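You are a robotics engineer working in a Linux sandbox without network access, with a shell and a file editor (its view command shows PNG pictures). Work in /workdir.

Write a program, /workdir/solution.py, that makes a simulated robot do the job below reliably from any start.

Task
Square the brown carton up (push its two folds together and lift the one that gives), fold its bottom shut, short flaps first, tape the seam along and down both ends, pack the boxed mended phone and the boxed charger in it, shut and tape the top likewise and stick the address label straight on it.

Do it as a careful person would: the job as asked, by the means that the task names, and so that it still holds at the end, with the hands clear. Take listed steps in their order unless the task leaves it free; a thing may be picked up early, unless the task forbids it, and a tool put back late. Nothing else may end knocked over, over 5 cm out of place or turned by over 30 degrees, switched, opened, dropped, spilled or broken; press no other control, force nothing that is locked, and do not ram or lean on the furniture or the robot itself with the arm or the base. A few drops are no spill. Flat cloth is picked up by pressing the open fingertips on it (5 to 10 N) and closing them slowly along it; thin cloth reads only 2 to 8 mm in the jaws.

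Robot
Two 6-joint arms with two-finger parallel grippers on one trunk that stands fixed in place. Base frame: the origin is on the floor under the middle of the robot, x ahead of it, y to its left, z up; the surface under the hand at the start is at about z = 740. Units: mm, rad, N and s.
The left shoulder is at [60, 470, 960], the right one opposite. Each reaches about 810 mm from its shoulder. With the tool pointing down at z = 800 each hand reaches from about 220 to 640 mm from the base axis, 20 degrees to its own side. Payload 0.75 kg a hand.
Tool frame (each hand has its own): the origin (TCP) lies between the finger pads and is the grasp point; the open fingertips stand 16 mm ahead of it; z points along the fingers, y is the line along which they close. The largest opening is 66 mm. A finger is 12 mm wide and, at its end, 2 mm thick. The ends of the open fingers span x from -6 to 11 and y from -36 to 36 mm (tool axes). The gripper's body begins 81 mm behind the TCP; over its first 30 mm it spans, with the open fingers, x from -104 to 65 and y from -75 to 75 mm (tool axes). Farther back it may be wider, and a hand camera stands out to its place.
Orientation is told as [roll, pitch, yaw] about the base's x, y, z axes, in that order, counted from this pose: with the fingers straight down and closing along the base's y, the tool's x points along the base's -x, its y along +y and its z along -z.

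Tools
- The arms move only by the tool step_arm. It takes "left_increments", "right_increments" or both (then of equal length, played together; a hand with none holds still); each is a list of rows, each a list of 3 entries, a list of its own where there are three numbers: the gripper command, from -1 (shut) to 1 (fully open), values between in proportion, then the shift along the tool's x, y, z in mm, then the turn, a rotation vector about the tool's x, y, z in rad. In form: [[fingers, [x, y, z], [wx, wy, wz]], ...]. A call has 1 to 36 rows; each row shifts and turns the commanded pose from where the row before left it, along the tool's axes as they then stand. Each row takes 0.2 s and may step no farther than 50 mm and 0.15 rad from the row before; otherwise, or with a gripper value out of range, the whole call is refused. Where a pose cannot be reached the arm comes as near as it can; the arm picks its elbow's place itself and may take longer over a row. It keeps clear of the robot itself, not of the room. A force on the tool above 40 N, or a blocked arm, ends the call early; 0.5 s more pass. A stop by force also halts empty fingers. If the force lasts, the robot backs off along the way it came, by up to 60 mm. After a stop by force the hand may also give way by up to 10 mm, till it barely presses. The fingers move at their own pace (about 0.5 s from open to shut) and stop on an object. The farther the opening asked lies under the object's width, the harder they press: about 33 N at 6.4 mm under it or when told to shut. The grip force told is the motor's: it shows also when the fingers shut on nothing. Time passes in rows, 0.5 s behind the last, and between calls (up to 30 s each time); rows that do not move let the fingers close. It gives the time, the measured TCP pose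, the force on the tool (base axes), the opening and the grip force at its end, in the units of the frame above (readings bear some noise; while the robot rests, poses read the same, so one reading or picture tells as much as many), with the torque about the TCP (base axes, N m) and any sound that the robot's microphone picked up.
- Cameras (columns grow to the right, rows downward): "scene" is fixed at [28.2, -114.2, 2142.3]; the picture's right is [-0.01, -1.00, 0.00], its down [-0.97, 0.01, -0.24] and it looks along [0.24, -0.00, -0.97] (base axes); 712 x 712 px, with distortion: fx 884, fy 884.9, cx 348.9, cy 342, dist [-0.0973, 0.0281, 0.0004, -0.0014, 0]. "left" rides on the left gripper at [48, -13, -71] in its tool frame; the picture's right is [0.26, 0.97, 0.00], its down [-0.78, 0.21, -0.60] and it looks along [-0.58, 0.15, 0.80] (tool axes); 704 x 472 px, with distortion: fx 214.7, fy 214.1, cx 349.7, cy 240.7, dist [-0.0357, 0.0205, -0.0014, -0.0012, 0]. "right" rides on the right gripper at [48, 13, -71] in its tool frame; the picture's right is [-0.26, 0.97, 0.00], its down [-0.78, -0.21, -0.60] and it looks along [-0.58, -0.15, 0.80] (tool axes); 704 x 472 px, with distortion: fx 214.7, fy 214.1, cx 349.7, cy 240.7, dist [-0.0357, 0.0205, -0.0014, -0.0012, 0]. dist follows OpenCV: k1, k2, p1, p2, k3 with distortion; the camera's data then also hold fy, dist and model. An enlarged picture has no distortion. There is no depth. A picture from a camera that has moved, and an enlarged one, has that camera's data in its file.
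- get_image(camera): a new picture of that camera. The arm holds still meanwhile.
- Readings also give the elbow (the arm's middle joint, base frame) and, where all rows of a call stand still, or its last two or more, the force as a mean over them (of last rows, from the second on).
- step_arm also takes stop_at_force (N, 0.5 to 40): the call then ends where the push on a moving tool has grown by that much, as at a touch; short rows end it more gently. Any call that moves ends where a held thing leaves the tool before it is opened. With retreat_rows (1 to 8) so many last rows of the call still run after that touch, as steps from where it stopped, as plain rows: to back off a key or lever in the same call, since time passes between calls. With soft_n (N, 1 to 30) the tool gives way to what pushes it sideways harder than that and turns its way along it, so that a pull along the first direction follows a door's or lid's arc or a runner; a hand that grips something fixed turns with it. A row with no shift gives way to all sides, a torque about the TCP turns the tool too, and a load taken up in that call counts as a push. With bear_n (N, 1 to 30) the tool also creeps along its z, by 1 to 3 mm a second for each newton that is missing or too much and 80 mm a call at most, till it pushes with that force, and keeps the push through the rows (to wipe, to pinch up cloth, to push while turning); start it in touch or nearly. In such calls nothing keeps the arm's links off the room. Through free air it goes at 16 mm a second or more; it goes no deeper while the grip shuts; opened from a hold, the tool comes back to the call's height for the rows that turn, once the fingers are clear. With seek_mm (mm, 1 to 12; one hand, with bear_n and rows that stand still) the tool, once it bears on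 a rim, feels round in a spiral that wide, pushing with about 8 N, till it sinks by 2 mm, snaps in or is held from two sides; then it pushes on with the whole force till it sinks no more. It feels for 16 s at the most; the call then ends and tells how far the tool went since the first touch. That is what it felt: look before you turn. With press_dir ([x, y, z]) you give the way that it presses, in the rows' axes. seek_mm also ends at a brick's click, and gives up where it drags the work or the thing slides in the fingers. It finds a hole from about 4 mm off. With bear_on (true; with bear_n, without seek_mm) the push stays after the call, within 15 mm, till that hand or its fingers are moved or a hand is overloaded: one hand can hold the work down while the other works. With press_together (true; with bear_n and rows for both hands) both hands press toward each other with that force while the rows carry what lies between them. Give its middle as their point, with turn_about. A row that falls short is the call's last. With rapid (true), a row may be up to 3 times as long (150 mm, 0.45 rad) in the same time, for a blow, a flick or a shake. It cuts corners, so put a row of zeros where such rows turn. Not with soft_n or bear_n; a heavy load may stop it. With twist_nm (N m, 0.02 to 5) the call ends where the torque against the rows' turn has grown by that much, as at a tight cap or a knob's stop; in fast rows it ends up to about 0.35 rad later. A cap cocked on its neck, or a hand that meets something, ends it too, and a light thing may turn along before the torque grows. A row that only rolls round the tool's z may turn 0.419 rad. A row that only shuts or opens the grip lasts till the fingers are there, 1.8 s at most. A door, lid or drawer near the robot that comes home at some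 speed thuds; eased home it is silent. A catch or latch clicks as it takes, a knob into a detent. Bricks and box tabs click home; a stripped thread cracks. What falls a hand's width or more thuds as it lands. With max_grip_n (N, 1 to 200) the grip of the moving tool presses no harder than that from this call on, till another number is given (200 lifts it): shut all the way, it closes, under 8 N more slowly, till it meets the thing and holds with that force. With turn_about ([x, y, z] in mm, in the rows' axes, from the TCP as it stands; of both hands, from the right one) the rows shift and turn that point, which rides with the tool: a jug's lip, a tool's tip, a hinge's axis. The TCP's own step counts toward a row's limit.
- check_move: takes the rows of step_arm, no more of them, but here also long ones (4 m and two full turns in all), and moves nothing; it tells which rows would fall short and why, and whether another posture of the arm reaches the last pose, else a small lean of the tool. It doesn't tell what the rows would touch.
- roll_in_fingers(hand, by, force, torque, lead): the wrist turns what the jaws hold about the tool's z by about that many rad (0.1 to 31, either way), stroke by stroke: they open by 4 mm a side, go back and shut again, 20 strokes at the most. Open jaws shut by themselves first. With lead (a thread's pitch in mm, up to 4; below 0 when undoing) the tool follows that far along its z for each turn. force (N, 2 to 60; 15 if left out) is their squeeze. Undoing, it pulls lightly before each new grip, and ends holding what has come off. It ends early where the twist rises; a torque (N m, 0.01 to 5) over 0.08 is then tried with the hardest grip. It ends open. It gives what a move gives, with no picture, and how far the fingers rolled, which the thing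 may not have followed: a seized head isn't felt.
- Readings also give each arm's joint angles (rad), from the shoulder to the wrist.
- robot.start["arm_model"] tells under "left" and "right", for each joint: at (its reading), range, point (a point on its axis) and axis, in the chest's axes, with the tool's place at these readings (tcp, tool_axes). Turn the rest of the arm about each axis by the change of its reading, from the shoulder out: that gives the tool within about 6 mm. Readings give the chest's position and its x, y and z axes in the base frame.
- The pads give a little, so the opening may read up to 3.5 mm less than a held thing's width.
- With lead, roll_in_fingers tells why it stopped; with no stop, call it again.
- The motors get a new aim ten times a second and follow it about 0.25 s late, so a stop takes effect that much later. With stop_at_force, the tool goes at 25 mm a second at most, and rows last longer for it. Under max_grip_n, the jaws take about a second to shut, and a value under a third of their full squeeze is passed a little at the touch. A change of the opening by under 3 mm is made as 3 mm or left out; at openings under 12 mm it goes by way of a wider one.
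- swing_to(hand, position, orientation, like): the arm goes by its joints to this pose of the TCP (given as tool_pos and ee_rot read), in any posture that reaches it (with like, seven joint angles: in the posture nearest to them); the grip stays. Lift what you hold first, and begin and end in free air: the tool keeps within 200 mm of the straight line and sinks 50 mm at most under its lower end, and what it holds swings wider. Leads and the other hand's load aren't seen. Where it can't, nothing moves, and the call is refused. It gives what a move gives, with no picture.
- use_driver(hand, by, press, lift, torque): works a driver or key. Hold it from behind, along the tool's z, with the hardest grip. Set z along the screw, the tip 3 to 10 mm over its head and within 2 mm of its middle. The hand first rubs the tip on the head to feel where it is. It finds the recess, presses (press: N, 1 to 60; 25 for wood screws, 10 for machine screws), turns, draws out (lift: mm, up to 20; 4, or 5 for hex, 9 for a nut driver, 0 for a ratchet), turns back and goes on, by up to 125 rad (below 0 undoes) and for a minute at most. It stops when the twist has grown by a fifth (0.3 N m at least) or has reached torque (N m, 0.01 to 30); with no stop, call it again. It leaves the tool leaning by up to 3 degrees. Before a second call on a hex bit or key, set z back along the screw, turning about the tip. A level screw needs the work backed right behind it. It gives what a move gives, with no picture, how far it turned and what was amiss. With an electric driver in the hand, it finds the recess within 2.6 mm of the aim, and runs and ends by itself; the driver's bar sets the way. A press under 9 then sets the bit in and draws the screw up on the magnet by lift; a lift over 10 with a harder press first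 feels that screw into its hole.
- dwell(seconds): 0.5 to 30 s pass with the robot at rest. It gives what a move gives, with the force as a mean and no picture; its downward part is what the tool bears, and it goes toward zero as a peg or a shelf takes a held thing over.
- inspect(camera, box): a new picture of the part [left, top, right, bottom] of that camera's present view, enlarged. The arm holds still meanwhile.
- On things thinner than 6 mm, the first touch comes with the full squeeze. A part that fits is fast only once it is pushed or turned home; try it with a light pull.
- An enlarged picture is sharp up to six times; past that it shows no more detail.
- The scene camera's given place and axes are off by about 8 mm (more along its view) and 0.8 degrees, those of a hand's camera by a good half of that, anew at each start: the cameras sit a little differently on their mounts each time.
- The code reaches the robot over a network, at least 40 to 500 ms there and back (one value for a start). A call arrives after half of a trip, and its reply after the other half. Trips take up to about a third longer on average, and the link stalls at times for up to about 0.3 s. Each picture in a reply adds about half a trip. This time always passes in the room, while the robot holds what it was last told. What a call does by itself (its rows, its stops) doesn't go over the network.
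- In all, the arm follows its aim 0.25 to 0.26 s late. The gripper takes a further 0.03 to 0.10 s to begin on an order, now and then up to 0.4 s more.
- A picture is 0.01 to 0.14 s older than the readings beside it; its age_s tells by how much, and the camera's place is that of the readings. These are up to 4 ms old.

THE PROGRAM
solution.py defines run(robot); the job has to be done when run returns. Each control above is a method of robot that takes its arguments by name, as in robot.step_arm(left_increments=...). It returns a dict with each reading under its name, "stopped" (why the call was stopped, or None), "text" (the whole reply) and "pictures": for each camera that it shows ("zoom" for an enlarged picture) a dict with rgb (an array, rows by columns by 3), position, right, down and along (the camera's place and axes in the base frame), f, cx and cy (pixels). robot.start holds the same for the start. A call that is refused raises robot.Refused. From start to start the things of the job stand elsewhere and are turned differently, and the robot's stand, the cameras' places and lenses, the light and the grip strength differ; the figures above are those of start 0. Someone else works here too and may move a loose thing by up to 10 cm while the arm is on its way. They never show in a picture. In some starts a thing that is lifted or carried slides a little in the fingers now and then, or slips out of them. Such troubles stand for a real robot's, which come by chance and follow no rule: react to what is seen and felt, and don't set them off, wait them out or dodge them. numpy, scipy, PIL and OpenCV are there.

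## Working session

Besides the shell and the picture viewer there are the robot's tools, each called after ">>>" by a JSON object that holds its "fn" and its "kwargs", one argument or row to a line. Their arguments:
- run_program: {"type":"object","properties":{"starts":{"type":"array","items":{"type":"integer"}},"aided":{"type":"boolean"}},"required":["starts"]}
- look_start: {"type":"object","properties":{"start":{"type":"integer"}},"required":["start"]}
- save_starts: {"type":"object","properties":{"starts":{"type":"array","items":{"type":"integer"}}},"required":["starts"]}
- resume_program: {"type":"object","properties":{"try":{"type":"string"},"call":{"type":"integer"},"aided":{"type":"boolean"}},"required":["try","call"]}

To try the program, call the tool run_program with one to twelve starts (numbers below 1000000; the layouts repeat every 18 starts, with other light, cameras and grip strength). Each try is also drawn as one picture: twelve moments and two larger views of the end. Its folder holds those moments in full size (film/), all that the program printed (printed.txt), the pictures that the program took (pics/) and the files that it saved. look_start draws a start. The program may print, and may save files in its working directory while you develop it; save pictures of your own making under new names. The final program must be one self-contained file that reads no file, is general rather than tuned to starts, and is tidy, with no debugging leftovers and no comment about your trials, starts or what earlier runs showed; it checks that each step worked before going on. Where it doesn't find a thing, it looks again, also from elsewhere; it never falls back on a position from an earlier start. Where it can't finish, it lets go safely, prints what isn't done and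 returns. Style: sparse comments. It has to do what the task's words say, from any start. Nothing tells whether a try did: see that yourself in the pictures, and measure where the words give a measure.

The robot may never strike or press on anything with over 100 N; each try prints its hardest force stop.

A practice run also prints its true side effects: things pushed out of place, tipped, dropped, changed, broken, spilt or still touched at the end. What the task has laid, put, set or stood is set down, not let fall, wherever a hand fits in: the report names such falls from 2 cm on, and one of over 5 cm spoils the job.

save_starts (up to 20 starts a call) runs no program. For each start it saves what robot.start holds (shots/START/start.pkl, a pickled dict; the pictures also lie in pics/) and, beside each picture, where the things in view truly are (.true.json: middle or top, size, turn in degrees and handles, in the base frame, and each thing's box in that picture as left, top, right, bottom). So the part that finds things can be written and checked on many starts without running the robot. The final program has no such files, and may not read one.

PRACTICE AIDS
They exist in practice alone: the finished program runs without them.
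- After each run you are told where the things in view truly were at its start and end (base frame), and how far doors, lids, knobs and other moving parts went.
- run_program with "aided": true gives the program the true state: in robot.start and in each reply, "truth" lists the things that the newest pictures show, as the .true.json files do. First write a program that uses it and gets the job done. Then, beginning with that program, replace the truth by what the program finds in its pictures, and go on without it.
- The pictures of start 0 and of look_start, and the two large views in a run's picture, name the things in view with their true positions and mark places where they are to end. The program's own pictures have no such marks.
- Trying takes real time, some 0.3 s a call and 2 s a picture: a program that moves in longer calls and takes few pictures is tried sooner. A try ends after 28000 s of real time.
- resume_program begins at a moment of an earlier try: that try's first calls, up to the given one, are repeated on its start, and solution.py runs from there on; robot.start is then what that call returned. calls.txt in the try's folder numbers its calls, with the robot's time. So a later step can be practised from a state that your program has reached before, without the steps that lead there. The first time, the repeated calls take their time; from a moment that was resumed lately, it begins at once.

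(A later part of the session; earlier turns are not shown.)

```bash
cd /workdir && cat dev/lib0.py dev/lib1.py
```

```text
import numpy as np, json, cv2
from scipy.spatial.transform import Rotation as Rot
R0=np.diag([-1.,1,-1])
np.set_printoptions(precision=1,suppress=True,linewidth=200)
def toR(e): return Rot.from_euler('xyz',e).as_matrix()@R0
def toE(R): return Rot.from_matrix(R@R0).as_euler('xyz')
def V(*a): return np.array(a,float)
def unit(v): return np.asarray(v,float)/np.linalg.norm(v)
def rot(axis,deg): return Rot.from_rotvec(unit(axis)*np.radians(deg)).as_matrix()
X,Y,Z=np.eye(3)
def rv(R): return Rot.from_matrix(R).as_rotvec()
def Rx(a): c,s=np.cos(a),np.sin(a); return np.array([[1,0,0],[0,c,-s],[0,s,c]])
def Ry(a): c,s=np.cos(a),np.sin(a); return np.array([[c,0,s],[0,1,0],[-s,0,c]])
def Rz(a): c,s=np.cos(a),np.sin(a); return np.array([[c,-s,0],[s,c,0],[0,0,1]])
SH={'left':V(60,470,960),'right':V(60,-470,960)}
SG={'left':V(-1,1,1,-1,1,-1),'right':np.ones(6)}
JI=[0,1,3,4,5,6]
LO=V(-3.054,-1.815,0.035,-3.054,-1.832,-3.054);HI=V(3.054,1.221,3.106,3.054,2.199,3.054)
def fk(h,q,full=False):
    R1=Rz(q[0]);R2=R1@Ry(q[1]);e=SH[h]+R2@V(59.55,0,300);R3=R2@Ry(q[2]);w=e+R3@V(0,0,300)
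    R4=R3@Rz(q[3]);R5=R4@Ry(q[4]);R=R5@Rz(q[5]);p=w+R[:,2]*199.8
    if full: return p,R,[SH[h],SH[h],e,w,w,w],[Z,R1[:,1],R1[:,1],R3[:,2],R4[:,1],R[:,2]]
    return p,R
def wrap(a): return (a+np.pi)%(2*np.pi)-np.pi
def ik(h,p,R,near):
    w=p-R[:,2]*199.8-SH[h];q0=np.arctan2(w[1],w[0]);r=np.hypot(w[0],w[1]);d=np.linalg.norm(w)
    a=np.hypot(59.55,300);off=np.arctan2(59.55,300)
    c=np.clip((d*d-a*a-300**2)/(2*a*300),-1,1);b=np.arccos(c)
    q1=np.arctan2(r,w[2])-np.arctan2(300*np.sin(b),a+300*c)-off;q2=b+off
    M=(Rz(q0)@Ry(q1+q2)).T@R
    q4=np.arccos(np.clip(M[2,2],-1,1));q3=np.arctan2(M[1,2],M[0,2]);q5=np.arctan2(M[2,1],-M[2,0])
    out=[]
    for s in ((q3,q4,q5),(q3+np.pi,-q4,q5+np.pi)):
        q=V(q0,q1,q2,*s);q[[3,5]]=near[[3,5]]+wrap(q[[3,5]]-near[[3,5]]);out.append(q)
    return min(out,key=lambda q:np.abs(q-near).sum())
def jac(h,q):
    p,R,P,A=fk(h,q,True)
    return np.array([np.r_[np.cross(a,p-o),a] for o,a in zip(P,A)]).T
import pickle
TIP=16.0
def aim(z,y):
    z=unit(z);y=unit(y-z*(np.dot(y,z)));return np.c_[np.cross(y,z),y,z]
def gravity(h,q):
    p,R,P,A=fk(h,q,True);e,w=P[2],P[3]
    ms=[(0.8,(SH[h]+e)/2,1),(0.9,(e+w)/2,2),(0.9,w+R[:,2]*90,5)]
    return V(*[sum(m*np.cross(x-P[j],-9.81e-3*Z)@A[j] for m,x,k in ms if k>=j) for j in range(6)])
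def band(h,q):
    g=gravity(h,q)
    return (V(.0036,.0154,.005,.006,.007,.005)+g*V(0,.0035,.0028,.012,.0065,0),
            V(-.0034,-.0085,-.0133,-.004,-.005,-.005)+g*V(0,.0015,.003,.011,.006,0))
def slerp(Ra,Rb,t): return Ra@Rot.from_rotvec(rv(Ra.T@Rb)*t).as_matrix()
class Arm:
    def __init__(s,h): s.h=h;s.grip=1.0;s.y=np.zeros(15);s.side=np.full(6,.5)
    def fk(s,q): p,R=fk(s.h,q+s.y[:6]);return p+s.y[12:],R
    def ik(s,p,R,near): return ik(s.h,p-s.y[12:],R,near+s.y[:6])-s.y[:6]
    def margin(s,way,q):
        m=9
        for i,w in enumerate(way):
            q=s.ik(w[0],w[1],q)
            m=min(m,(q-LO).min(),(HI-q).min(),q[2]-.36,abs(q[4])+.1)
        return m
    def posture(s,way):
        """Joint angles at the way's first pose from which all of it stays within the joints' ranges."""
        q=s.ik(way[0][0],way[0][1],s.qd);other=q*V(1,1,1,1,-1,1)+V(0,0,0,np.pi,0,np.pi)
        both=[np.r_[p[:3],wrap(p[3:])] for p in (q,other)]
        return max(both,key=lambda p:min(s.margin(way,p),.25)-.01*np.abs(p-s.qd).sum())
class Failed(Exception): pass
class Rig:
    def enter(s,h,way):
        a=s.arm[h];q=a.posture(way);m=a.margin(way,q)
        if m<.2: print('margin',h,round(m,2),q.round(2).tolist())
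        if m<0: raise Failed(f'the {h} arm cannot reach')
        s.swing(h,way[0][0],way[0][1],like=q)
    def __init__(s,robot):
        s.robot=robot;s.seen={};s.arm={h:Arm(h) for h in SH};s.read(robot.start)
        for a in s.arm.values():
            a.cmd=fk(a.h,a.q-np.mean(band(a.h,a.q),0)*0);a.des=(a.p,a.R);a.qd=a.q.copy()
        s.x=np.zeros(36)
    def setcal(s,x):
        s.x=x
        for h,a in s.arm.items(): a.y=x[AT[h]:][:15];a.des=a.fk(a.qd)
        s.read(s.last)
    def read(s,r):
        if 'left_tool_pos' in r:
            for h,a in s.arm.items():
                a.raw=(V(*r[h+'_tool_pos']),toR(r[h+'_ee_rot']));a.q=ik(h,*a.raw,V(*r[h+'_joint angles'])[JI]*SG[h]);a.p,a.R=a.fk(a.q)
                a.f=V(*r[h+'_contact_force']);a.gap=r[h+'_finger_gap'];a.t=V(*r[h+'_ft_torque'])
            s.clock=r['clock']
        if 'truth' in r: s.truth={t['name'].replace('brown carton ',''):t for t in r['truth']};s.seen.update(s.truth)
        if 'left_tool_pos' in r: s.last=r
        if 'scene' in r.get('pictures',{}): s.scene=r['pictures']['scene']
        return r
    def swing(s,h,p,R,like=None):
        a=s.arm[h];q=a.ik(V(*p),R,a.qd if like is None else like);pc,Rc=fk(h,q);j=np.zeros(7);j[JI]=q*SG[h]
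        r=s.read(s.robot.swing_to(hand=h,position=pc.tolist(),orientation=toE(Rc).tolist(),like=j.tolist()))
        a.cmd=(pc,Rc);a.side=np.clip(.5+(q-a.qd)/.002,0,1);a.des=(V(*p),R);a.qd=q
        if r['stopped']: print('swing stopped',r['stopped']);a.cmd=a.raw;a.des=(a.p,a.R);a.qd=a.q
        return r
    def play(s,paths,**kw):
        """paths: hand -> list of (p,R,grip), one for each row"""
        n=len(next(iter(paths.values())));cm={}
        for h,path in paths.items():
            a=s.arm[h];q=a.qd;side=a.side;out=[];bad=None
            for p,R,g in path:
                qn=a.ik(p,R,q)
                if np.linalg.norm(a.fk(qn)[0]-p)>1 or (qn<LO).any() or (qn>HI).any() or np.abs(qn-q).max()>.4: bad=(h,p,qn.round(2).tolist())
                neg,pos=band(h,qn)
                side=np.clip(side+(qn-q)/0.002,0,1);q=qn
                out.append((*fk(h,q-(neg+(pos-neg)*side)),g,q,side))
            cm[h]=out
            if bad: raise Failed(f'IK {bad}')
        for i in range(0,n,36):
            args={}
            for h in paths:
                p0,Ra=s.arm[h].cmd;rows=[];cm[h+'line']=[(p0,Ra)]
                for p,R,g,q,side in cm[h][i:i+36]:
                    d=Ra.T@(p-p0);w=rv(Ra.T@R)
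                    d*=min(1,49.9/max(1e-9,np.linalg.norm(d)));w*=min(1,.1499/max(1e-9,np.linalg.norm(w)))
                    rows.append([float(g),d.tolist(),w.tolist()]);p0=p0+Ra@d;Ra=Ra@Rot.from_rotvec(w).as_matrix()
                    cm[h+'line'].append((p0,Ra))
                args[h+'_increments']=rows
            r=s.read(s.robot.step_arm(**args,**kw))
            k=len(rows)-1
            if r['stopped']:
                import re
                m=re.search(r'row (\d+)',r['stopped'])
                if m: k=int(m.group(1))-1
                if 'stop_at_force' not in kw or 'as was asked' not in r['stopped']: print('STOP',r['stopped'])
            for h in paths:
                a=s.arm[h];line=cm[h+'line'];a.cmd=line[k+1]
                a.des=paths[h][i+k][:2];a.grip=paths[h][i+k][2];a.qd,a.side=cm[h][i+k][3:]
                if r['stopped']:
                    u=line[k+1][0]-line[k][0];t=1+(a.p-a.des[0])@u/max(u@u,1e-6) if u@u>.01 else 1
                    a.cmd=(line[k][0]+u*t,slerp(line[k][1],line[k+1][1],np.clip(t,0,1)))
                    if 'now the measured' in r['stopped']: a.cmd=fk(h,a.q-np.mean(band(h,a.q),0))
                    a.des=(a.p.copy(),a.R.copy());a.qd=a.q.copy()
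            if r['stopped']:
                if 'passed its limit' in r['stopped'] or 'blocked' in r['stopped']: raise Failed(r['stopped'])
                break
        return r
    def line(s,h,way,step=30,turn=.11,n=None):
        a=s.arm[h];p0,Ra=a.des;g=a.grip;out=[]
        for w in way:
            p=p0 if w[0] is None else V(*w[0]);R=Ra if len(w)<2 or w[1] is None else w[1]
            if len(w)>2: g=w[2]
            k=n or max(1,int(np.ceil(max(np.linalg.norm(p-p0)/step,np.linalg.norm(rv(Ra.T@R))/turn))))
            out+=[(p0+(p-p0)*(i+1)/k,slerp(Ra,R,(i+1)/k),g) for i in range(k)];p0,Ra=p,R
        return out
    def go(s,h,*way,step=30,turn=.11,**kw): return s.play({h:s.line(h,way,step,turn)},**kw)
    def both(s,L,R,step=30,turn=.11,**kw):
        P={'left':[],'right':[]};keep={h:(a.des,a.grip) for h,a in s.arm.items()}
        for wl,wr in zip(L,R):
            n=max(len(s.line('left',[wl],step,turn)),len(s.line('right',[wr],step,turn)))
            for h,w in (('left',wl),('right',wr)):
                P[h]+=s.line(h,[w],n=n);s.arm[h].des=P[h][-1][:2];s.arm[h].grip=P[h][-1][2]
        for h,a in s.arm.items(): a.des,a.grip=keep[h]
        return s.play(P,**kw)
    def sync(s,h): a=s.arm[h];s.swing(h,*a.des)
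    def trim(s,h):
        a=s.arm[h];a.cmd=(a.cmd[0]+a.p-a.des[0],a.R@a.des[1].T@a.cmd[1])
    def touch(s,h,d,force=5,step=4):
        r=s.go(h,(s.arm[h].des[0]+d,),step=step,stop_at_force=force);return bool(r['stopped'])
    def fingers(s,h,g,**kw):
        s.arm[h].grip=g;return s.read(s.robot.step_arm(**{h+'_increments':[[g,[0,0,0],[0,0,0]]]},**kw))
    def pic(s,cam='scene'): return s.read(s.robot.get_image(camera=cam))['pictures'][cam]
    def zoom(s,c,half,cam='scene'):
        P=s.scene;d=V(*c)-P['position'];z=d@P['along']
        u,v=P['cx']+P['f']*(d@P['right'])/z,P['cy']+P['f']*(d@P['down'])/z;k=half*P['f']/z
        H,W=P['rgb'].shape[:2];k=min(k,W/2-1);u=np.clip(u,k,W-k);v=np.clip(v,k,H-k)
        return s.read(s.robot.inspect(camera=cam,box=[int(u-k),int(v-k),int(u+k),int(v+k)]))['pictures']['zoom']
    def tip(s,h): a=s.arm[h];return a.p+a.R[:,2]*TIP
    def say(s,tag,*hands):
        t=s.truth;o=f'{tag} t={s.clock}'
        for h in hands: a=s.arm[h];o+=f' |{h[0]} {s.tip(h).round().astype(int).tolist()} e{(a.p-a.des[0]).round().astype(int).tolist()} F{a.f.round().astype(int).tolist()} g{a.gap}'
        c=t.get('brown carton')
        if c: o+=f" | box{c['centre']} y{c['yaw']} t{c['tilt']}"
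        o+=' | '+' '.join(''.join(w[0] for w in k.split())+'='+str(v['now']) for k,v in sorted(t.items()) if 'now' in v and abs(v['now'])>1.5 and k!='back wall')
        print(o.replace(', ',',').replace('.0,',',').replace('.0]',']').replace('.0 ',' '))
def at(tip,R,*g): return (V(*tip)-R[:,2]*TIP,R,*g)
PARK={'left':V(.55,-.8,2.0,0,1.5,0),'right':V(-.55,-.8,2.0,0,1.5,0)}
VIEWS={'left':[[-.6,.52,.73,-.05,1.94,.54],[-.23,.25,1.87,-1.16,1.13,1.99],[.4,-.04,2.39,-.9,1.2,1.75],[.05,.24,1.79,-.88,1.35,-.54],
  [-.53,.14,2.01,-1.44,.83,-1.12],[-.61,-.03,1.85,-.93,.36,.96],[-1.38,-.25,2.2,1.13,.75,-1.13],[-1.3,-.07,2.11,.88,1.01,-2.26]],
 'right':[[1.59,-.3,2.25,-1.17,1.43,1.36],[1.32,-.03,2.39,-1.59,.45,1.5],[.73,.36,1.11,-.44,1.96,2.03],[.42,.47,1.03,.87,1.6,.73],
  [.02,.27,1.85,.93,1.29,-1.7],[-.54,.08,2.33,1.12,1.63,.23],[.6,.07,2.16,1.46,.52,.83],[-.37,-.72,2.38,1.05,1.07,.39]]}
def joint_path(h,qa,qb,n): return [h.fk(qa+(qb-qa)*(i+1)/n) for i in range(n)]
def joints(g,goal,grip=None):
    n=2
    while True:
        P={h:[g.arm[h].des]+joint_path(g.arm[h],g.arm[h].qd,V(*q),n) for h,q in goal.items()}
        if all(np.linalg.norm(a[0]-b[0])<38 and np.linalg.norm(rv(a[1].T@b[1]))<.12 for p in P.values() for a,b in zip(p[1:],p[2:])) and all(np.abs(V(*q)-g.arm[h].qd).max()/n<.14 for h,q in goal.items()): break
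        n+=1
    return g.play({h:[(p,R,g.arm[h].grip if grip is None else grip) for p,R in P[h][1:]] for h in P})

def frame(g):
    t=g.truth.get('brown carton') or g.seen['brown carton'];c=V(*t['centre']);yaw=np.radians(t['yaw']);u=V(np.cos(yaw),np.sin(yaw),0)
    return V(c[0],c[1],740),u,np.cross(Z,u)
def lean(d,al): return -Z*np.cos(np.radians(al))+d*np.sin(np.radians(al))
def drag(g,goal,gyaw):
    c,u,v=frame(g);u2=rot(Z,gyaw)@X;k=110
    R=aim(-Z,-u);R2=aim(-Z,-u2);goal=V(*goal,740)
    g.swing('right',*at(c+u*k+Z*120,R));g.go('right',at(c+u*k+Z*25,R,1));g.go('right',at(c+u*k+Z*7,R),step=5);g.say('press','right')
    g.go('right',at(goal+u2*k+Z*7,R2),step=12);g.say('dragged','right');g.go('right',at(goal+u2*k+Z*80,R2))
```

```bash
cd /workdir && for f in dev/s1.py dev/s3.py dev/s4.py dev/s5.py dev/s6.py dev/h.py dev/known.py dev/e9.py dev/fake.py dev/off.py; do echo "#### $f"; cat $f; done
```

```text
#### dev/s1.py
def setup(g):
    g.setcal(KNOWN[17]);g.pic()
    for h in SH: g.sync(h)
def shove(g,name,goal):
    for attempt in range(3):
        t=g.seen[name];c=V(*t['centre']);d=rot(Z,t['yaw'])@X;n=np.cross(Z,d)
        if np.linalg.norm(c[:2]-goal)<20: return
        R=min((aim(-Z,n),aim(-Z,-n)),key=lambda R:abs(g.arm['left'].ik(c,R,V(0,0,1,0,1,0))[5]))
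        c[2]+=t['size'][2]/2-8
        g.go('left',(c+Z*100,R,1));g.sync('left');g.pic('left')
        if np.linalg.norm(V(*g.seen[name]['centre'])[:2]-c[:2])>4: continue
        g.go('left',(c,),step=15);g.fingers('left',-1,max_grip_n=30)
        g.go('left',(c+Z*60,),(V(*goal,c[2]+60),aim(-Z,Y)),(V(*goal,c[2]+1),),step=20);g.fingers('left',1,max_grip_n=200);g.go('left',(g.arm['left'].des[0]+Z*100,));g.sync('left');g.pic()
def clear(g):
    shove(g,'boxed mended phone',(275,215));shove(g,'boxed charger',(400,220))
    drag(g,(365,-120),-90)
def square(g):
    g.pic();c,u,v=frame(g);A=c-u*110
    def to(f,*ps,step=8):
        P=[f(*p) for p in ps];g.both([p[0] for p in P],[p[1] for p in P],step=step)
    def notch(th,pre,tl,tr):
        k=A+u*(220+150*np.cos(np.radians(th)))+Z*(150*np.sin(np.radians(th))+5);RR=aim(lean(-u,tr),-u)
        return at(A+u*(pre*.4-2),aim(lean(u,tl),-u),-1),at(k-u*(pre*.6-2)+RR[:,1]*33,RR,1)
    l,r=notch(2,-20,28,12)
    g.both([(l[0]+Z*100,*l[1:]),(l[0]+Z*20,*l[1:])],[(r[0]+Z*60,*r[1:]),(r[0]+Z*20,*r[1:])])
    to(notch,(2,-20,28,12),(2,-4,28,12),step=6);to(notch,(2,14,28,12),(2,28,28,12),step=4)
    to(notch,(7,28,28,12),(14,28,28,14),(22,24,28,16),(30,20,28,18),(40,14,28,20),(50,10,28,22),(60,7,30,25),(70,6,32,25),(80,5,35,25));g.say('80','left','right')
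    to(notch,(70,3,35,25),(60,2,35,25),(50,0,35,25));g.say('50','left','right')
    to(notch,(40,-1,35,25),(30,-4,35,25));g.say('30','left','right')
    a=g.arm['right'];g.go('right',(a.des[0]+u*40+Z*15,));g.say('free','left','right')
    th0=g.truth['left wall']['now'];c,u,v=frame(g);A=c-u*110
    def top(th): t=np.radians(th);return A+u*(220+150*np.cos(t))+Z*(7.2+150*np.sin(t))
    def straddle(th,pre,lift=4):
        t=np.radians(th);RR=aim(lean(-u,30),-u);z=7.2+150*np.sin(t)+lift-33
        cu,cz=220+150*np.cos(t)+3.6*np.sin(t),3.6+150*np.sin(t)-3.6*np.cos(t)
        tu=max(cu-(cz-z)*np.tan(np.radians(30)),220+3.6/np.sin(t)+(z-3.6)/np.tan(t))
        return at(A+u*(pre*.4-2),aim(lean(u,38),-u),-1),at(A+u*(tu-pre*.6)+Z*z+RR[:,1]*33,RR,1)
    to(straddle,(th0,-30,15),(th0,-20),(th0,2))
    to(straddle,*[(t,4) for t in np.linspace(th0,86,8)[1:]]);g.say('86','left','right')
    lead=g.tip('right')+a.R[:,1]*33;c,u,v=frame(g);A=c-u*110;th=g.truth['left wall']['now'];k=(top(th)-lead)@u
    def P(th,press,tr=4):
        RR=aim(lean(-u,tr),-u);return at(top(th)-u*k-Z*press-RR[:,1]*33,RR,1)
    g.go('right',P(th,4,30),P(th,4,15),P(th,4),step=4,turn=.06);g.say('top','left','right')
    l=g.arm['left'];g.go('left',(l.des[0]-u*20+Z*5,),(l.des[0]-u*120+Z*150,));g.say('left off','right')
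    for m in (118,126,134):
        g.go('right',*[P(t,4) for t in np.linspace(th,m,10)],step=8);g.say(f'to{m}','right')
        g.go('right',*[P(t,1) for t in np.linspace(m,95,6)],P(92,-15),step=8);g.say('  off','right')
        c,u,v=frame(g);A=c-u*110;th=g.truth['left wall']['now']
        g.go('right',P(th,-15),P(th,4),step=6) if m<134 else 0
    g.go('right',(a.des[0]+Z*60,))
def flaps(g):
    g.pic();c,u,v=frame(g);th=np.radians(g.truth['left wall']['now']);H=c+u*150*np.cos(th)+Z*(3.6+150*np.sin(th))-v*50.5
    g.fingers('right',-1)
    def P(a,r=45):
        t=np.radians(a);R=aim(lean(v,min(a,45)*.8),-u);return at(H+(-v*np.cos(t)-Z*np.sin(t))*r+(Z*np.cos(t)-v*np.sin(t))*5,R,-1)
    for m in (30,60,90,110):
        g.go('right',(P(0)[0]+Z*30,P(0)[1]),*[P(a) for a in range(0,m+1,10)],step=10);g.say(f'flap{m}','right')
        g.go('right',*[P(a) for a in range(m,-11,-10)],step=10);g.say('   off','right')
STEPS=[setup,clear,square,flaps]
#### dev/s3.py
def dwell(g,s): g.read(g.robot.dwell(seconds=s))
def square(g):
    g.pic();c,u,v=frame(g);A=c-u*110;a=g.arm['right']
    def to(f,*ps,step=8,**kw):
        P=[f(*p) for p in ps];g.both([p[0] for p in P],[p[1] for p in P],step=step,**kw)
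    def arc(th): t=np.radians(th);return A+u*(220+150*np.cos(t))+Z*150*np.sin(t)
    def notch(th,pre,tl,tr):
        RR=aim(lean(-u,tr),-u)
        return at(A+u*(pre*.4-2),aim(lean(u,tl),-u),-1),at(arc(th)+Z*5-u*(pre*.6-2)+RR[:,1]*33,RR,1)
    l,r=notch(2,-20,28,12)
    g.both([(l[0]+Z*100,*l[1:]),(l[0]+Z*20,*l[1:])],[(r[0]+Z*60,*r[1:]),(r[0]+Z*20,*r[1:])])
    to(notch,(2,-20,28,12),(2,-4,28,12),step=6);to(notch,(2,14,28,12),(2,28,28,12),step=4)
    to(notch,(7,28,28,12),(14,28,28,14),(22,24,28,16),(30,20,28,16),(40,14,28,16),(50,10,30,16),(60,7,33,14),(70,6,38,12),(80,5,42,10),(88,5,45,8));g.say('88','left','right')
    def P(th,press,tr=-12):
        RR=aim(lean(-u,tr),-u);return at(arc(th)-u*67+Z*(7.2-press)-RR[:,1]*33,RR,1)
    g.go('right',P(88,3,0),P(88,7,-5),P(88,8),step=4,turn=.04);g.say('top','left','right')
    l=g.arm['left'];g.go('left',(l.des[0]-u*20+Z*5,),(l.des[0]-u*120+Z*150,));g.say('left off','right');th=88
    g.go('right',*[P(t,8) for t in np.linspace(th,131,10)],step=8);g.say(f'to131','right')
    dwell(g,25);g.pic();g.say('held','right')
    g.go('right',*[P(t,3) for t in np.linspace(131,100,6)],step=8);g.say('  100','right')
    g.go('right',P(92,0),P(88,-15),step=5);g.say('  off','right')
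    g.go('right',(a.des[0]+Z*60,))
    for s in (2,10): dwell(g,s);g.pic();g.say('rest')
def chuck(M,u,d,e,gap,tau=35):
    out=[]
    for s in (-1,1):
        z=-s*u*np.cos(np.radians(tau))-e*np.sin(np.radians(tau));R=aim(z,d)
        if R[:,0]@e>0: R=aim(z,-d)
        out.append(at(M+s*u*(113.6+gap+6*np.sin(np.radians(tau))),R,1))
    return out
def pair(g,P,**kw): return g.both([p[0] for p in P],[p[1] for p in P],**kw)
def stand(g):
    g.pic();c,u,v=frame(g);th=np.radians(g.truth['left wall']['now']);M=c+u*75*np.cos(th)+Z*78.6
    d=unit(v+Z);e=unit(Z-v);k=Z*15
    l,r=chuck(M+k,u,d,e,35)
    for h,p in (('left',l),('right',r)):
        q=g.arm[h].ik(p[0]+Z*100,p[1],V(0,0,1,0,1,0));print(h,q.round(2).tolist())
        g.swing(h,p[0]+Z*100,p[1],like=q)
    pair(g,[chuck(M+k,u,d,e,35)]);g.say('pre','left','right')
    pair(g,[chuck(M+k,u,d,e,15),chuck(M+k,u,d,e,-5)],step=5);g.say('held','left','right')
    def P(a,h,gap=-5):
        Q=rot(u,-a);return chuck(V(M[0],M[1],740+h)+Q@k,u,Q@d,Q@e,gap)
    pair(g,[P(0,100),P(15,135),P(30,155),P(45,165)],step=15);g.pic();g.say('45','left','right')
    pair(g,[P(60,165),P(75,160),P(90,140)],step=15);g.pic();g.say('90','left','right')
    pair(g,[P(90,126)],step=5);g.say('down','left','right')
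    pair(g,[P(90,126,10),P(90,126,40)],step=8);g.pic();g.say('free','left','right')
    pair(g,[P(90,300,100)]);g.pic();g.say('up','left','right');g.zoom(M,200)
    for k,t in g.truth.items(): print(k,t)
STEPS=[square,stand]
#### dev/s4.py
def chuck(M,u,d,e,gap,tau=10,grip=.3):
    out=[]
    for s in (-1,1):
        z=-s*u*np.cos(np.radians(tau))-e*np.sin(np.radians(tau));R=aim(z,d)
        if R[:,0]@e>0: R=aim(z,-d)
        out.append(at(M+s*u*(113.6+gap+6*np.sin(np.radians(tau))),R,grip))
    return out
def stand(g):
    g.pic();c,u,v=frame(g);th=np.radians(g.truth['left wall']['now']);M=c+u*75*np.cos(th)+Z*78.6
    d=unit(v+Z);e=unit(Z-v);k=Z*25-v*15
    def P(a,h,gap=-6):
        Q=rot(u,-a);return chuck(V(M[0],M[1],740+h)+Q@k,u,Q@d,Q@e,gap)
    for i,h in enumerate(SH): g.enter(h,[P(*w)[i] for w in ((0,180,35),(0,78),(45,165),(90,126),(90,250,80))])
    pair(g,[chuck(M+k,u,d,e,35),chuck(M+k,u,d,e,10)],step=20);g.say('pre','left','right')
    pair(g,[chuck(M+k,u,d,e,-6)],step=5);g.say('held','left','right')
    pair(g,[P(0,100),P(15,135),P(30,155),P(45,165)],step=15);g.pic();g.say('45','left','right')
    pair(g,[P(60,165),P(75,160),P(90,140)],step=15);g.pic();g.say('90','left','right')
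    pair(g,[P(90,126)],step=5);g.say('down','left','right')
    pair(g,[P(90,126,10),P(90,126,40)],step=8);g.pic();g.say('free','left','right')
    pair(g,[P(90,250,80)]);g.pic();g.say('up','left','right');g.zoom(M,200)
    for k,t in g.truth.items():
        if 'wall' in k or 'carton' in k: print(k,t['centre'],t.get('axis'))
def stood(g):
    g.pic();t=g.truth;n=[k for k in t if k.endswith('wall')][0]
    c=V(*t['brown carton']['centre']);th=np.radians(t['left wall']['now']);p=V(*t['left wall']['centre']);yaw=t['brown carton']['yaw']
    u=rot(Z,yaw)@X;v=np.cross(Z,u);return c+v*76.8*np.sin(th)+u*75*np.cos(th),u,v
def shorts(g):
    M,u,v=stood(g);print(M,u)
    def P(a,r=55,off=0):
        out=[];t=np.radians(a)
        for s in (-1,1):
            o=u*s;H=M+o*110+Z*50.5;R=aim(lean(-o,20),v)
            if R[:,0]@o>0: R=aim(lean(-o,20),-v)
            out.append(at(H+(Z*np.cos(t)-o*np.sin(t))*r+(o*np.cos(t)+Z*np.sin(t))*(3.6+off+6*max(0,np.cos(t))),R,-1))
        return out
    if M[2]<840: raise Failed('not up')
    for i,h in enumerate(SH): g.enter(h,[P(0,130,25)[i],P(90)[i]])
    pair(g,[P(0,55,25)])
    for m in (45,90,120,150):
        pair(g,[P(a) for a in range(0,m+1,10)],step=12);g.say(f'to{m}','left','right')
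        pair(g,[P(a) for a in range(m,-1,-15)]+[P(0,55,10)],step=20);g.pic();g.say('   off')
STEPS=[stand,shorts]
#### dev/s5.py
def cs(deg): return np.cos(np.radians(deg)),np.sin(np.radians(deg))
def hand(z,y,mount):
    R=aim(z,y);return R if R[:,0]@mount<0 else aim(z,-y)
def enter2(g,ways):
    for i,h in enumerate(SH): g.enter(h,[w[i] for w in ways])
def shorts(g):
    M,u,v=stood(g)
    def P(a,r=42,off=0):
        out=[];c,s=cs(a)
        for o in (-u,u):
            R=rot(np.cross(v,Z),-10*0)@hand(lean(-o,np.interp(a,[0,90,120,150],[32,18,12,2]))+v*.18,u,v)
            out.append(at(M+o*110+Z*47+v*20+(Z*c-o*s)*r+(o*c+Z*s)*(4+off),R,-1))
        return out
    enter2(g,[P(0,130,25),P(90),P(140)])
    pair(g,[P(0,42,25)])
    a0=0
    for m,wait in ((136,0),(136,30),(136,60)):
        pair(g,[P(a) for a in np.linspace(a0,m,12)],step=12);g.say(f'to{m}','left','right')
        for i in range(wait//30): dwell(g,30)
        pair(g,[P(a) for a in np.linspace(m,50,6)],step=20);g.pic();g.say('   off');a0=50
    pair(g,[P(30,120,40)]);g.pic();g.say('up')
def turn(g):
    M,u,v=stood(g);M2=V(385,-30,M[2]);yaw=90-np.degrees(np.arctan2(v[1],v[0]))
    joints(g,{'left':PARK['left']})
    def P(t,h=0,grip=-1):
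        w=rot(Z,yaw*t)@v;return (M+(M2-M)*t-w*76.8+Z*(100+h),hand(-Z,w,-np.cross(Z,w)),grip)
    g.enter('right',[P(0,80),P(0),P(.5),P(1)]);g.go('right',P(0,80,0),P(0,0,0));g.fingers('right',-1,max_grip_n=15)
    g.go('right',*[P(t,1) for t in np.linspace(0,1,6)],step=12,turn=.08);g.say('turned','right')
    g.fingers('right',0,max_grip_n=200);g.go('right',P(1,80,0));g.pic();g.say('off')
def longs(g):
    M,u,v=stood(g)
    def P(a,r=48,off=0):
        out=[];c,s=cs(a)
        for o in (v,-v): out.append(at(M+o*75+Z*50.5+(Z*c-o*s)*r+(o*c+Z*s)*(4+off),hand(lean(-o,42),v,u),-1))
        return out
    enter2(g,[P(0,130,35),P(0),P(90)]);pair(g,[P(0,48,20)])
    for a,b in ((0,20),(20,40),(40,70),(70,97)):
        pair(g,[P(a) for a in np.linspace(a,b,4)],step=8);g.say(f'long{b}','left','right')
    dwell(g,20);pair(g,[P(a) for a in (80,60,40,20)]+[P(10,120,40)],step=15);g.pic();g.say('off');g.zoom(M+Z*50,170)
STEPS=[shorts,turn,longs]
#### dev/s6.py
READY={'left':V(-.85,-.25,1.75,0,1.55,-.3),'right':V(.65,-.25,1.75,0,1.55,.3)}
def apart(g): joints(g,READY)
def turn(g):
    M,u,v=stood(g);M2=V(385,-70,M[2]);yaw=90-np.degrees(np.arctan2(v[1],v[0]))
    joints(g,{'left':PARK['left']}) if g.arm['left'].qd[4]>0 else g.enter('left',[(V(330,200,1050),aim(-Z,Y))])
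    def P(t,h=0,grip=-1):
        w=rot(Z,yaw*t)@v;return (M+(M2-M)*t-w*76.8+Z*(100+h),hand(-Z,w,-np.cross(Z,w)),grip)
    g.enter('right',[P(0,80),P(0),P(.5),P(1)]);g.go('right',P(0,80,0),P(0,0,0));g.fingers('right',-1,max_grip_n=15)
    g.go('right',*[P(t,1) for t in np.linspace(0,1,6)],step=12,turn=.08);g.say('turned','right')
    g.fingers('right',0,max_grip_n=200);g.go('right',P(1,80,0));g.pic();g.say('off')
def shorts(g):
    M,u,v=stood(g)
    def P(a,r=42,off=0):
        out=[];c,s=cs(a);side=np.interp(a,[50,120],[0,20])
        for o,w,ls in ((-u,-v,[30,25,18,5,0]),(u,v,[-20,-5,-3,0,0])):
            l=np.interp(a,[0,90,120,150,165],ls);R=hand(lean(-o,l)+w*.24,u,w);k=max(0,73-r)*np.tan(np.radians(max(0,22-l-a)))
            out.append(at(M+o*110+Z*47+w*side+(Z*c-o*s)*r+(o*c+Z*s)*(4+off+k),R,-1))
        return out
    enter2(g,[P(0,100,25),P(0),P(90),P(160)])
    pair(g,[P(0,42,15)])
    for a,b in ((0,50),(50,100),(100,140),(140,165)):
        pair(g,[P(a) for a in np.linspace(a,b,6)],step=12);g.say(f'to{b}','left','right')
    dwell(g,15)
    pair(g,[P(a) for a in np.linspace(165,60,8)],step=20);g.pic();g.say('   off')
    pair(g,[P(20,100,20)]);apart(g);g.pic();g.say('up')
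def tape(g): pass
STEPS=[turn,shorts,longs,tape]
#### dev/h.py
class Counted:
    def __init__(s,robot,n): s.r=robot;s.n=n;s.start=robot.start;s.Refused=robot.Refused
    def __getattr__(s,k):
        f=getattr(s.r,k)
        def call(**kw):
            s.n+=1;return f(**kw)
        return call
def run(robot):
    import base64
    todo=list(STEPS)
    if RESUME:
        name,n,st=pickle.loads(base64.b64decode(RESUME));g=Rig.__new__(Rig);g.__dict__.update(st)
        g.arm={h:Arm(h) for h in SH}
        for h in SH: g.arm[h].__dict__.update(st['arm'][h])
        g.robot=Counted(robot,n);todo=todo[[f.__name__ for f in todo].index(name):] if name!='end' else AFTER
        g.pic()
    else: g=Rig(Counted(robot,0))
    def mark(name):
        st={k:v for k,v in g.__dict__.items() if k not in('robot','last','scene')};st['arm']={h:a.__dict__ for h,a in g.arm.items()}
        pickle.dump((name,g.robot.n,st),open(f'mark_{name}.pkl','wb'))
    try:
        for f in todo: mark(f.__name__);f(g)
    except Failed as e: print('FAILED',e)
    mark('end')
#### dev/known.py
KNOWN={
10:np.array([0.00869, -0.00995, 0.00824, -0.04107, -0.04091, 0.04419, 4.75912, -1.1439, -2.33097, -0.00723, -0.00615, -0.00221, -4.50362, 2.5909, 3.36517, 0.01065, -0.00509, -0.00379, -0.0467, -0.00261, 0.00712, 2.15708, -1.03749, -1.30697, -0.00026, -0.00412, -0.0017, -4.31698, 3.35385, -2.91298, -0.71759, 3.22099, -12.86229, -0.00491, -0.00178, 0.00871]),
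15:np.array([-0.01191, 0.00287, -0.00103, 0.01271, -0.01799, -0.01928, 3.62758, -0.80503, -13.26663, -0.0036, -0.00734, -0.00661, -0.36262, 3.58476, -0.07997, -0.02486, -0.00106, 0.00559, 0.04995, 0.01203, -0.00118, 0.11084, 0.96317, -6.63443, -0.0033, 0.00284, 0.00176, 0.6862, 2.87365, -0.10709, 0.5057, 10.16635, 5.32093, 0.00917, -0.00774, -0.00432]),
17:np.array([-0.00032, -0.00306, 0.00055, -0.01295, -0.01138, -0.02304, 0.48394, 1.38563, -8.25745, -0.00421, -0.0058, -0.0062, -2.05721, 2.35972, 0.13055, 0.00564, 0.0042, -0.0012, -0.02922, -0.01375, -0.00101, -2.88253, -0.18394, 6.87898, 0.00106, -0.00472, -0.00346, -5.49802, 3.09492, 0.34005, 2.32092, 1.58146, -13.38594, -0.00052, 0.00619, -0.01414]),
}
#### dev/e9.py
def gsay(g,tag):
    t=g.truth.get('red tape gun');a=g.arm['right'];o=''
    if t:
        c=a.R.T@(V(*t['centre'])-a.p);h=a.R.T@(V(*t['handles'][0])-a.p);o=f"c{c} h{h} tilt{t['tilt']}"
    b=g.truth.get('brown carton')
    print(tag,g.clock,'e',(a.p-a.des[0]).round(),'er',np.degrees(rv(a.R@a.des[1].T)),'F',a.f,'T',a.t.round(2).tolist(),'g',a.gap,o,b and b['centre'])
def run(robot):
    g=Rig(robot);g.setcal(KNOWN[17])
    joints(g,{'left':PARK['left']});g.pic()
    d=rot(Z,10)@X;n=np.cross(Z,d);G=V(394,-521,769)-d*153.5-n*17;s0=48
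    R=aim(lean(d,10),n);P=G+d*s0;E=G+d*307-Z*29
    g.swing('right',P+Z*100,R);g.go('right',(P+Z*30,),(P,),step=12);gsay(g,'at')
    g.fingers('right',-1,max_grip_n=14);gsay(g,'shut');g.pic()
    for a,b in ((0,20),(20,40),(40,55)):
        g.go('right',*[(E+rot(n,f)@(P-E),aim(lean(d,10+25*f/55),n)) for f in np.linspace(a,b,6)[1:]],step=20);gsay(g,f'arc{b}')
    g.fingers('right',-1,max_grip_n=200);gsay(g,'hard')
    c,u,v=frame(g)
    def hold(roller,al):
        R=aim(lean(-u,al),-u);return (roller-R[:,2]*(295-s0)+R[:,1]*33.5,R)
    g.go('right',(g.arm['right'].des[0]+Z*50,),step=15);gsay(g,'lift')
    S=c+u*60+Z*(12.6+12)
    g.go('right',hold(S+Z*60+u*200,25),hold(S+Z*30,25),step=20);gsay(g,'over');g.pic('right');g.zoom(S,200)
    for dz in (5,0,-3,-6,-9):
        g.go('right',hold(S+Z*dz,25),step=5);gsay(g,f'dz{dz}')
    for k in (20,50,100):
        g.go('right',hold(S+Z*dz+u*k,25),step=5);gsay(g,f'k{k}')
    g.zoom(S,200)
    for k in (10,30,60):
        g.go('right',hold(S+Z*k+u*100,25),step=5);gsay(g,f'up{k}')
    g.zoom(S,200);g.pic('right')
#### dev/fake.py
# offline kinematic stand-in: python3 dev/fake.py [STEP...] runs the built solution.py from its embedded mark
import sys,base64
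src=open('/workdir/solution.py').read();exec(src)
def cloud(gap):
    P=[]
    def box(x,y,z,d=14):
        G=np.stack(np.meshgrid(*[np.linspace(a,b,max(2,int((b-a)/d)+1)) for a,b in (x,y,z)],indexing='ij'),-1);m=np.ones(G.shape[:3],bool);m[1:-1,1:-1,1:-1]=0;P.append(G[m])
    for z in np.arange(16,-76,-9):
        w=np.interp(z,[-50,16],[26,6]);o=np.interp(z,[-75,-38,16],[26,24,2])
        P.append(np.array([[x,s*(gap/2+y),z] for s in(-1,1) for x in(-w,w) for y in(0,o)]))
    box((-18,18),(-76,76),(-101,-78));box((18,65),(-22,22),(-95,-72));box((-113,-60),(-25,25),(-138,-95));box((-60,35),(-33,33),(-140,-101));box((-35,35),(-35,35),(-235,-140),24)
    return np.vstack(P)
def arm_cloud(h,q,gap):
    p,R,P,A=fk(h,q,True);C=cloud(gap)@R.T+p;e,w=P[2],P[3];d=unit(w-e);a=unit(np.cross(d,Z+.01));b=np.cross(d,a)
    F=[e+(w-e)*t+35*(a*np.cos(k)+b*np.sin(k)) for t in np.linspace(0,1,10) for k in np.arange(6)*1.047]
    return np.vstack([C,F])
def box_dist(P,c,R,half):
    d=np.abs((P-c)@R)-half;return (np.linalg.norm(np.maximum(d,0),axis=1)+np.minimum(d.max(1),0)).min()
class Fake:
    Refused=RuntimeError
    def __init__(s,g,truth,boxes):
        s.q={h:a.qd.copy() for h,a in g.arm.items()};s.cmd={h:a.cmd for h,a in g.arm.items()};s.gap={h:66. for h in SH};s.t=0;s.truth=truth;s.boxes=boxes;s.low={};s.n=0;s.g=g
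    def note(s,k,d):
        if d<s.low.get(k,(1e9,))[0]: s.low[k]=(d,s.n)
    def check(s):
        from scipy.spatial import cKDTree
        C={h:arm_cloud(h,s.q[h],s.gap[h]) for h in SH};s.note('arms',cKDTree(C['left']).query(C['right'])[0].min())
        for h in SH:
            q=s.q[h];s.note(h[0]+' joints',np.degrees(min((q-LO).min(),(HI-q).min(),q[2]-.36)));s.note(h[0]+' q4',np.degrees(abs(q[4])));s.note(h[0]+' table',C[h][:,2].min()-740)
            for k,b in s.boxes.items(): s.note(h[0]+' '+k,box_dist(C[h],*b))
    def reply(s):
        s.n+=1;r={'clock':round(s.t,1),'stopped':None,'text':'','pictures':{'scene':{},'left':{},'right':{},'zoom':{}},'truth':s.truth}
        for h in SH:
            p,R=fk(h,s.q[h]);j=np.zeros(7);j[JI]=s.q[h]*SG[h]
            r.update({h+'_tool_pos':p,h+'_ee_rot':toE(R),h+'_joint angles':j,h+'_contact_force':[0,0,0],h+'_ft_torque':[0,0,0],h+'_finger_gap':s.gap[h],h+'_gripper_force':0})
        return r
    def step_arm(s,**kw):
        rows={h:kw[h+'_increments'] for h in SH if h+'_increments' in kw}
        for i in range(len(next(iter(rows.values())))):
            for h,r in rows.items():
                p,R=s.cmd[h];s.cmd[h]=(p+R@V(*r[i][1]),R@Rot.from_rotvec(r[i][2]).as_matrix());s.q[h]=ik(h,*s.cmd[h],s.q[h]);s.gap[h]=33*(r[i][0]+1)
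            s.t+=.2;s.check()
        s.t+=.8;return s.reply()
    def swing_to(s,hand,position,orientation,like):
        q=V(*like)[JI]*SG[hand];q0=s.q[hand];zs=[]
        for t in np.linspace(0,1,12): s.q[hand]=q0+(q-q0)*t;s.check();zs.append(fk(hand,s.q[hand])[0][2])
        s.note('swing dip',50-(min(zs[0],zs[-1])-min(zs)));s.cmd[hand]=fk(hand,q);s.t+=3;return s.reply()
    def get_image(s,camera): return s.reply()
    def dwell(s,seconds): s.t+=seconds;return s.reply()
    def report(s,tag):
        print('==',tag,f'{s.t:.0f}s',' '.join(f'[{k} {d:.0f}@{n}]' for k,(d,n) in s.low.items() if d<(15 if 'joints' in k or 'q4' in k else 30)));s.low={};s.n=0;s.t=0
def obstacles(T):
    B={'platform':(V(-200,0,783),np.eye(3),V(377,700,50))}
    for k in ('label feeder','red tape gun','boxed mended phone','boxed charger'):
        if k in T: B[k.split()[-1]]=(V(*T[k]['centre']),rot(Z,T[k]['yaw']),V(*T[k]['size'])/2)
    if 'leaflet' in T:
        t=T['leaflet'];B['leaflet']=(V(*t['centre']),rot(Z,t['yaw'])@rot(X,-36),V(210,4,164))
    return B
if __name__=='__main__':
    name,n,st=pickle.loads(base64.b64decode(RESUME));g=Rig.__new__(Rig);g.__dict__.update(st);g.arm={h:Arm(h) for h in SH}
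    for h in SH: g.arm[h].__dict__.update(st['arm'][h])
    T=dict(g.seen);B=obstacles(T);g.robot=Fake(g,[dict(t,name=k) for k,t in T.items()],B);Rig.say=lambda *a:0;Rig.zoom=lambda *a,**k:0
    for a in sys.argv[1:] or [name]:
        if '=' in a or '(' in a: exec(a);continue
        try: globals()[a](g)
        except Failed as e: print('FAILED',e)
        g.robot.report(a)
#### dev/off.py
import sys,glob
for f in ('lib0','lib1','cal','known'): exec(open(f'/workdir/dev/{f}.py').read())
from PIL import Image
def load(png):
    P=json.load(open(png[:-4]+'.json'));P['rgb']=np.array(Image.open(png).convert('RGB'));return P
def scam(png,x):
    c=Cam(load(png));c.c,c.R=corrected(c,'scene',None,x[30:]);return c
def save(im,name='m'): Image.fromarray(im).save(f'/workdir/pics/{name}.png')
```

View /workdir/start0/pics/000_scene.png

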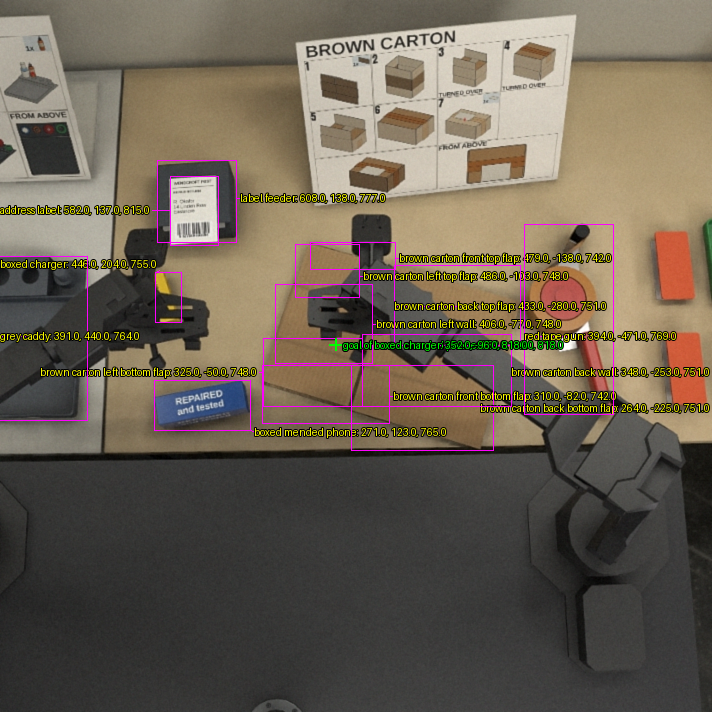

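```bash
cd /workdir && ls runs pics; ls runs/034*/ runs/034*/film runs/031*/; cat runs/031*/printed.txt | cut -c1-330; cat runs/034*/printed.txt | cut -c1-330
```

```text
pics:
all0.png
all1.png
lay.png
m.png
m1.png

runs:
002_start3
003_start3
004_start3
004_start9
005_start0
006_start10
006_start8
007_start10
007_start8
008_start10
008_start15
008_start17
009_start17
010_start17
011_start17
012_start17
013_start17
014_start17
015_start17
016_start17
017_start17
018_start17
019_start17
020_start17
021_start17
022_start17
023_start17
024_start17
025_start17
026_start17
027_start17
028_start17
029_start17
030_start17
031_start17
032_start17
033_start17
034_start17
runs/031_start17/:
calls.txt
film
film.png
mark_end.pkl
mark_longs.pkl
mark_shorts.pkl
mark_turn.pkl
pics
printed.txt
solution.py

runs/034_start17/:
calls.txt
film
film.png
mark_end.pkl
mark_longs.pkl
mark_shorts.pkl
pics
printed.txt
solution.py

runs/034_start17/film:
00_150s.png
01_161s.png
02_172s.png
03_175s.png
04_175s.png
05_176s.png
06_186s.png
07_206s.png
08_210s.png
09_215s.png
10_215s.png
11_224s.png
margin left 0.14 [-0.82, 0.39, 1.15, -0.28, 1.08, -0.6]
to136 t=165.2 |l [406,-48,894] e[3,0,9] F[-5,10,3] g0 |r [394,-201,892] e[2,2,6] F[-4,-4,4] g0 | box[302,-120,866] y-95 t90 | ftf=2.8 lbf=124.9 lw=90.8 rbf=126 rw=90.8
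   off t=167.2 | box[302,-119,866] y-95 t90 | ftf=2 lbf=65.4 lw=90.8 rbf=65.6 rw=90.8
to136 t=171 |l [401,-51,891] e[-1,-3,6] F[-5,9,2] g0 |r [392,-200,890] e[1,4,5] F[-3,-1,2] g0 | box[301,-120,866] y-95 t90 | ftf=2.7 lbf=125.9 lw=90.8 rbf=125.7 rw=90.8
   off t=204 | box[302,-119,866] y-95 t90 | ftf=1.7 lbf=77.3 lw=90.5 rbf=76.3 rw=90.5
to136 t=207.8 |l [403,-50,890] e[0,-2,4] F[-7,10,0] g0 |r [392,-201,890] e[1,3,5] F[-4,-2,1] g0 | box[302,-119,866] y-95 t90 | lbf=127.8 lw=90.4 rbf=127 rw=90.4
   off t=271.6 | box[302,-118,866] y-95 t90 | lbf=77.8 lw=90.3 rbf=77.2 rw=90.3
up t=273.8 | box[302,-118,866] y-95 t90 | lbf=77.8 lw=90.3 rbf=77.2 rw=90.3
turned t=294.9 |r [387,-107,951] e[2,-1,0] F[-3,-2,-1] g2.6 | box[388,-109,869] y0 t91 | lbf=77.7 lw=87.4 rbf=77.2 rw=87.4
off t=297.6 | box[389,-110,866] y0 t90 | lbf=77.6 lw=87.4 rbf=77.2 rw=87.4
long20 t=306.6 |l [397,35,962] e[5,6,0] F[-5,14,1] g0 |r [399,-103,963] e[6,-7,0] F[-5,-12,1] g0 | box[395,-112,866] y-1 t90 | bbf=12.6 fbf=13 lbf=78 lw=89.9 rbf=77.5 rw=89.9
long40 t=308.4 |l [409,34,962] e[17,20,6] F[-10,36,11] g0 |r [410,-102,963] e[17,-21,7] F[-9,-35,11] g0 | box[406,-111,866] y-1 t90 | bbf=13.9 fbf=13.9 lbf=78.1 lw=89.9 rbf=77.8 rw=89.9
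STOP stopped in row 3 (left hand): the force on the tool passed its limit at 40 N (the readings are from after the stop); the commanded pose is now the measured one
FAILED stopped in row 3 (left hand): the force on the tool passed its limit at 40 N (the readings are from after the stop); the commanded pose is now the measured one
to50 t=184.2 |l [300,-83,949] e[-14,-7,6] F[-10,8,3] g0 |r [483,-79,946] e[8,-4,3] F[7,-1,4] g0 | box[385,-158,866] y-2 t90 | bbf=-4.3 fbf=-1.7 ftf=1.7 lbf=28.3 lw=81.8 rbf=41.7 rw=81.8
to100 t=186.4 |l [317,-98,937] e[-9,-7,27] F[-12,16,15] g0 |r [480,-71,939] e[16,-10,29] F[-3,-15,15] g0 | box[394,-161,866] y4 t90 | bbf=-10.4 fbf=-11.2 lbf=56.6 lw=80.3 rbf=55.2 rw=80.3
to140 t=188.5 |l [323,-101,935] e[8,-4,51] F[-6,18,23] g0 |r [490,-59,932] e[14,-4,48] F[-9,-14,23] g0 | box[403,-160,866] y8 t90 | bbf=-11.5 fbf=-12.4 lbf=60.8 lw=80.9 rbf=59.2 rw=80.9
to165 t=190.5 |l [313,-102,930] e[13,-5,56] F[-1,13,23] g0 |r [500,-52,926] e[9,3,52] F[-11,-12,23] g0 | box[402,-159,866] y8 t90 | bbf=-11.6 btf=1.7 fbf=-12.6 ftf=-1.7 lbf=61.2 lw=81 rbf=59.5 rw=81.0
   off t=209.2 | box[401,-159,866] y0 t90 | lbf=58.1 lw=92.2 rbf=61.3 rw=92.2
up t=214.2 | box[401,-159,866] y0 t90 | lbf=46.6 lw=92.2 rbf=47.7 rw=92.2
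long20 t=222.5 |l [409,-7,964] e[10,13,1] F[-5,22,4] g0 |r [406,-159,964] e[8,-14,1] F[-7,-19,6] g0 | box[408,-160,866] y1 t90 | bbf=3.8 fbf=3.8 lbf=46.7 lw=89.9 rbf=47.7 rw=89.9
STOP stopped in row 4 (left hand): the force on the tool passed its limit at 40 N (the readings are from after the stop); the commanded pose is now the measured one
FAILED stopped in row 4 (left hand): the force on the tool passed its limit at 40 N (the readings are from after the stop); the commanded pose is now the measured one
```

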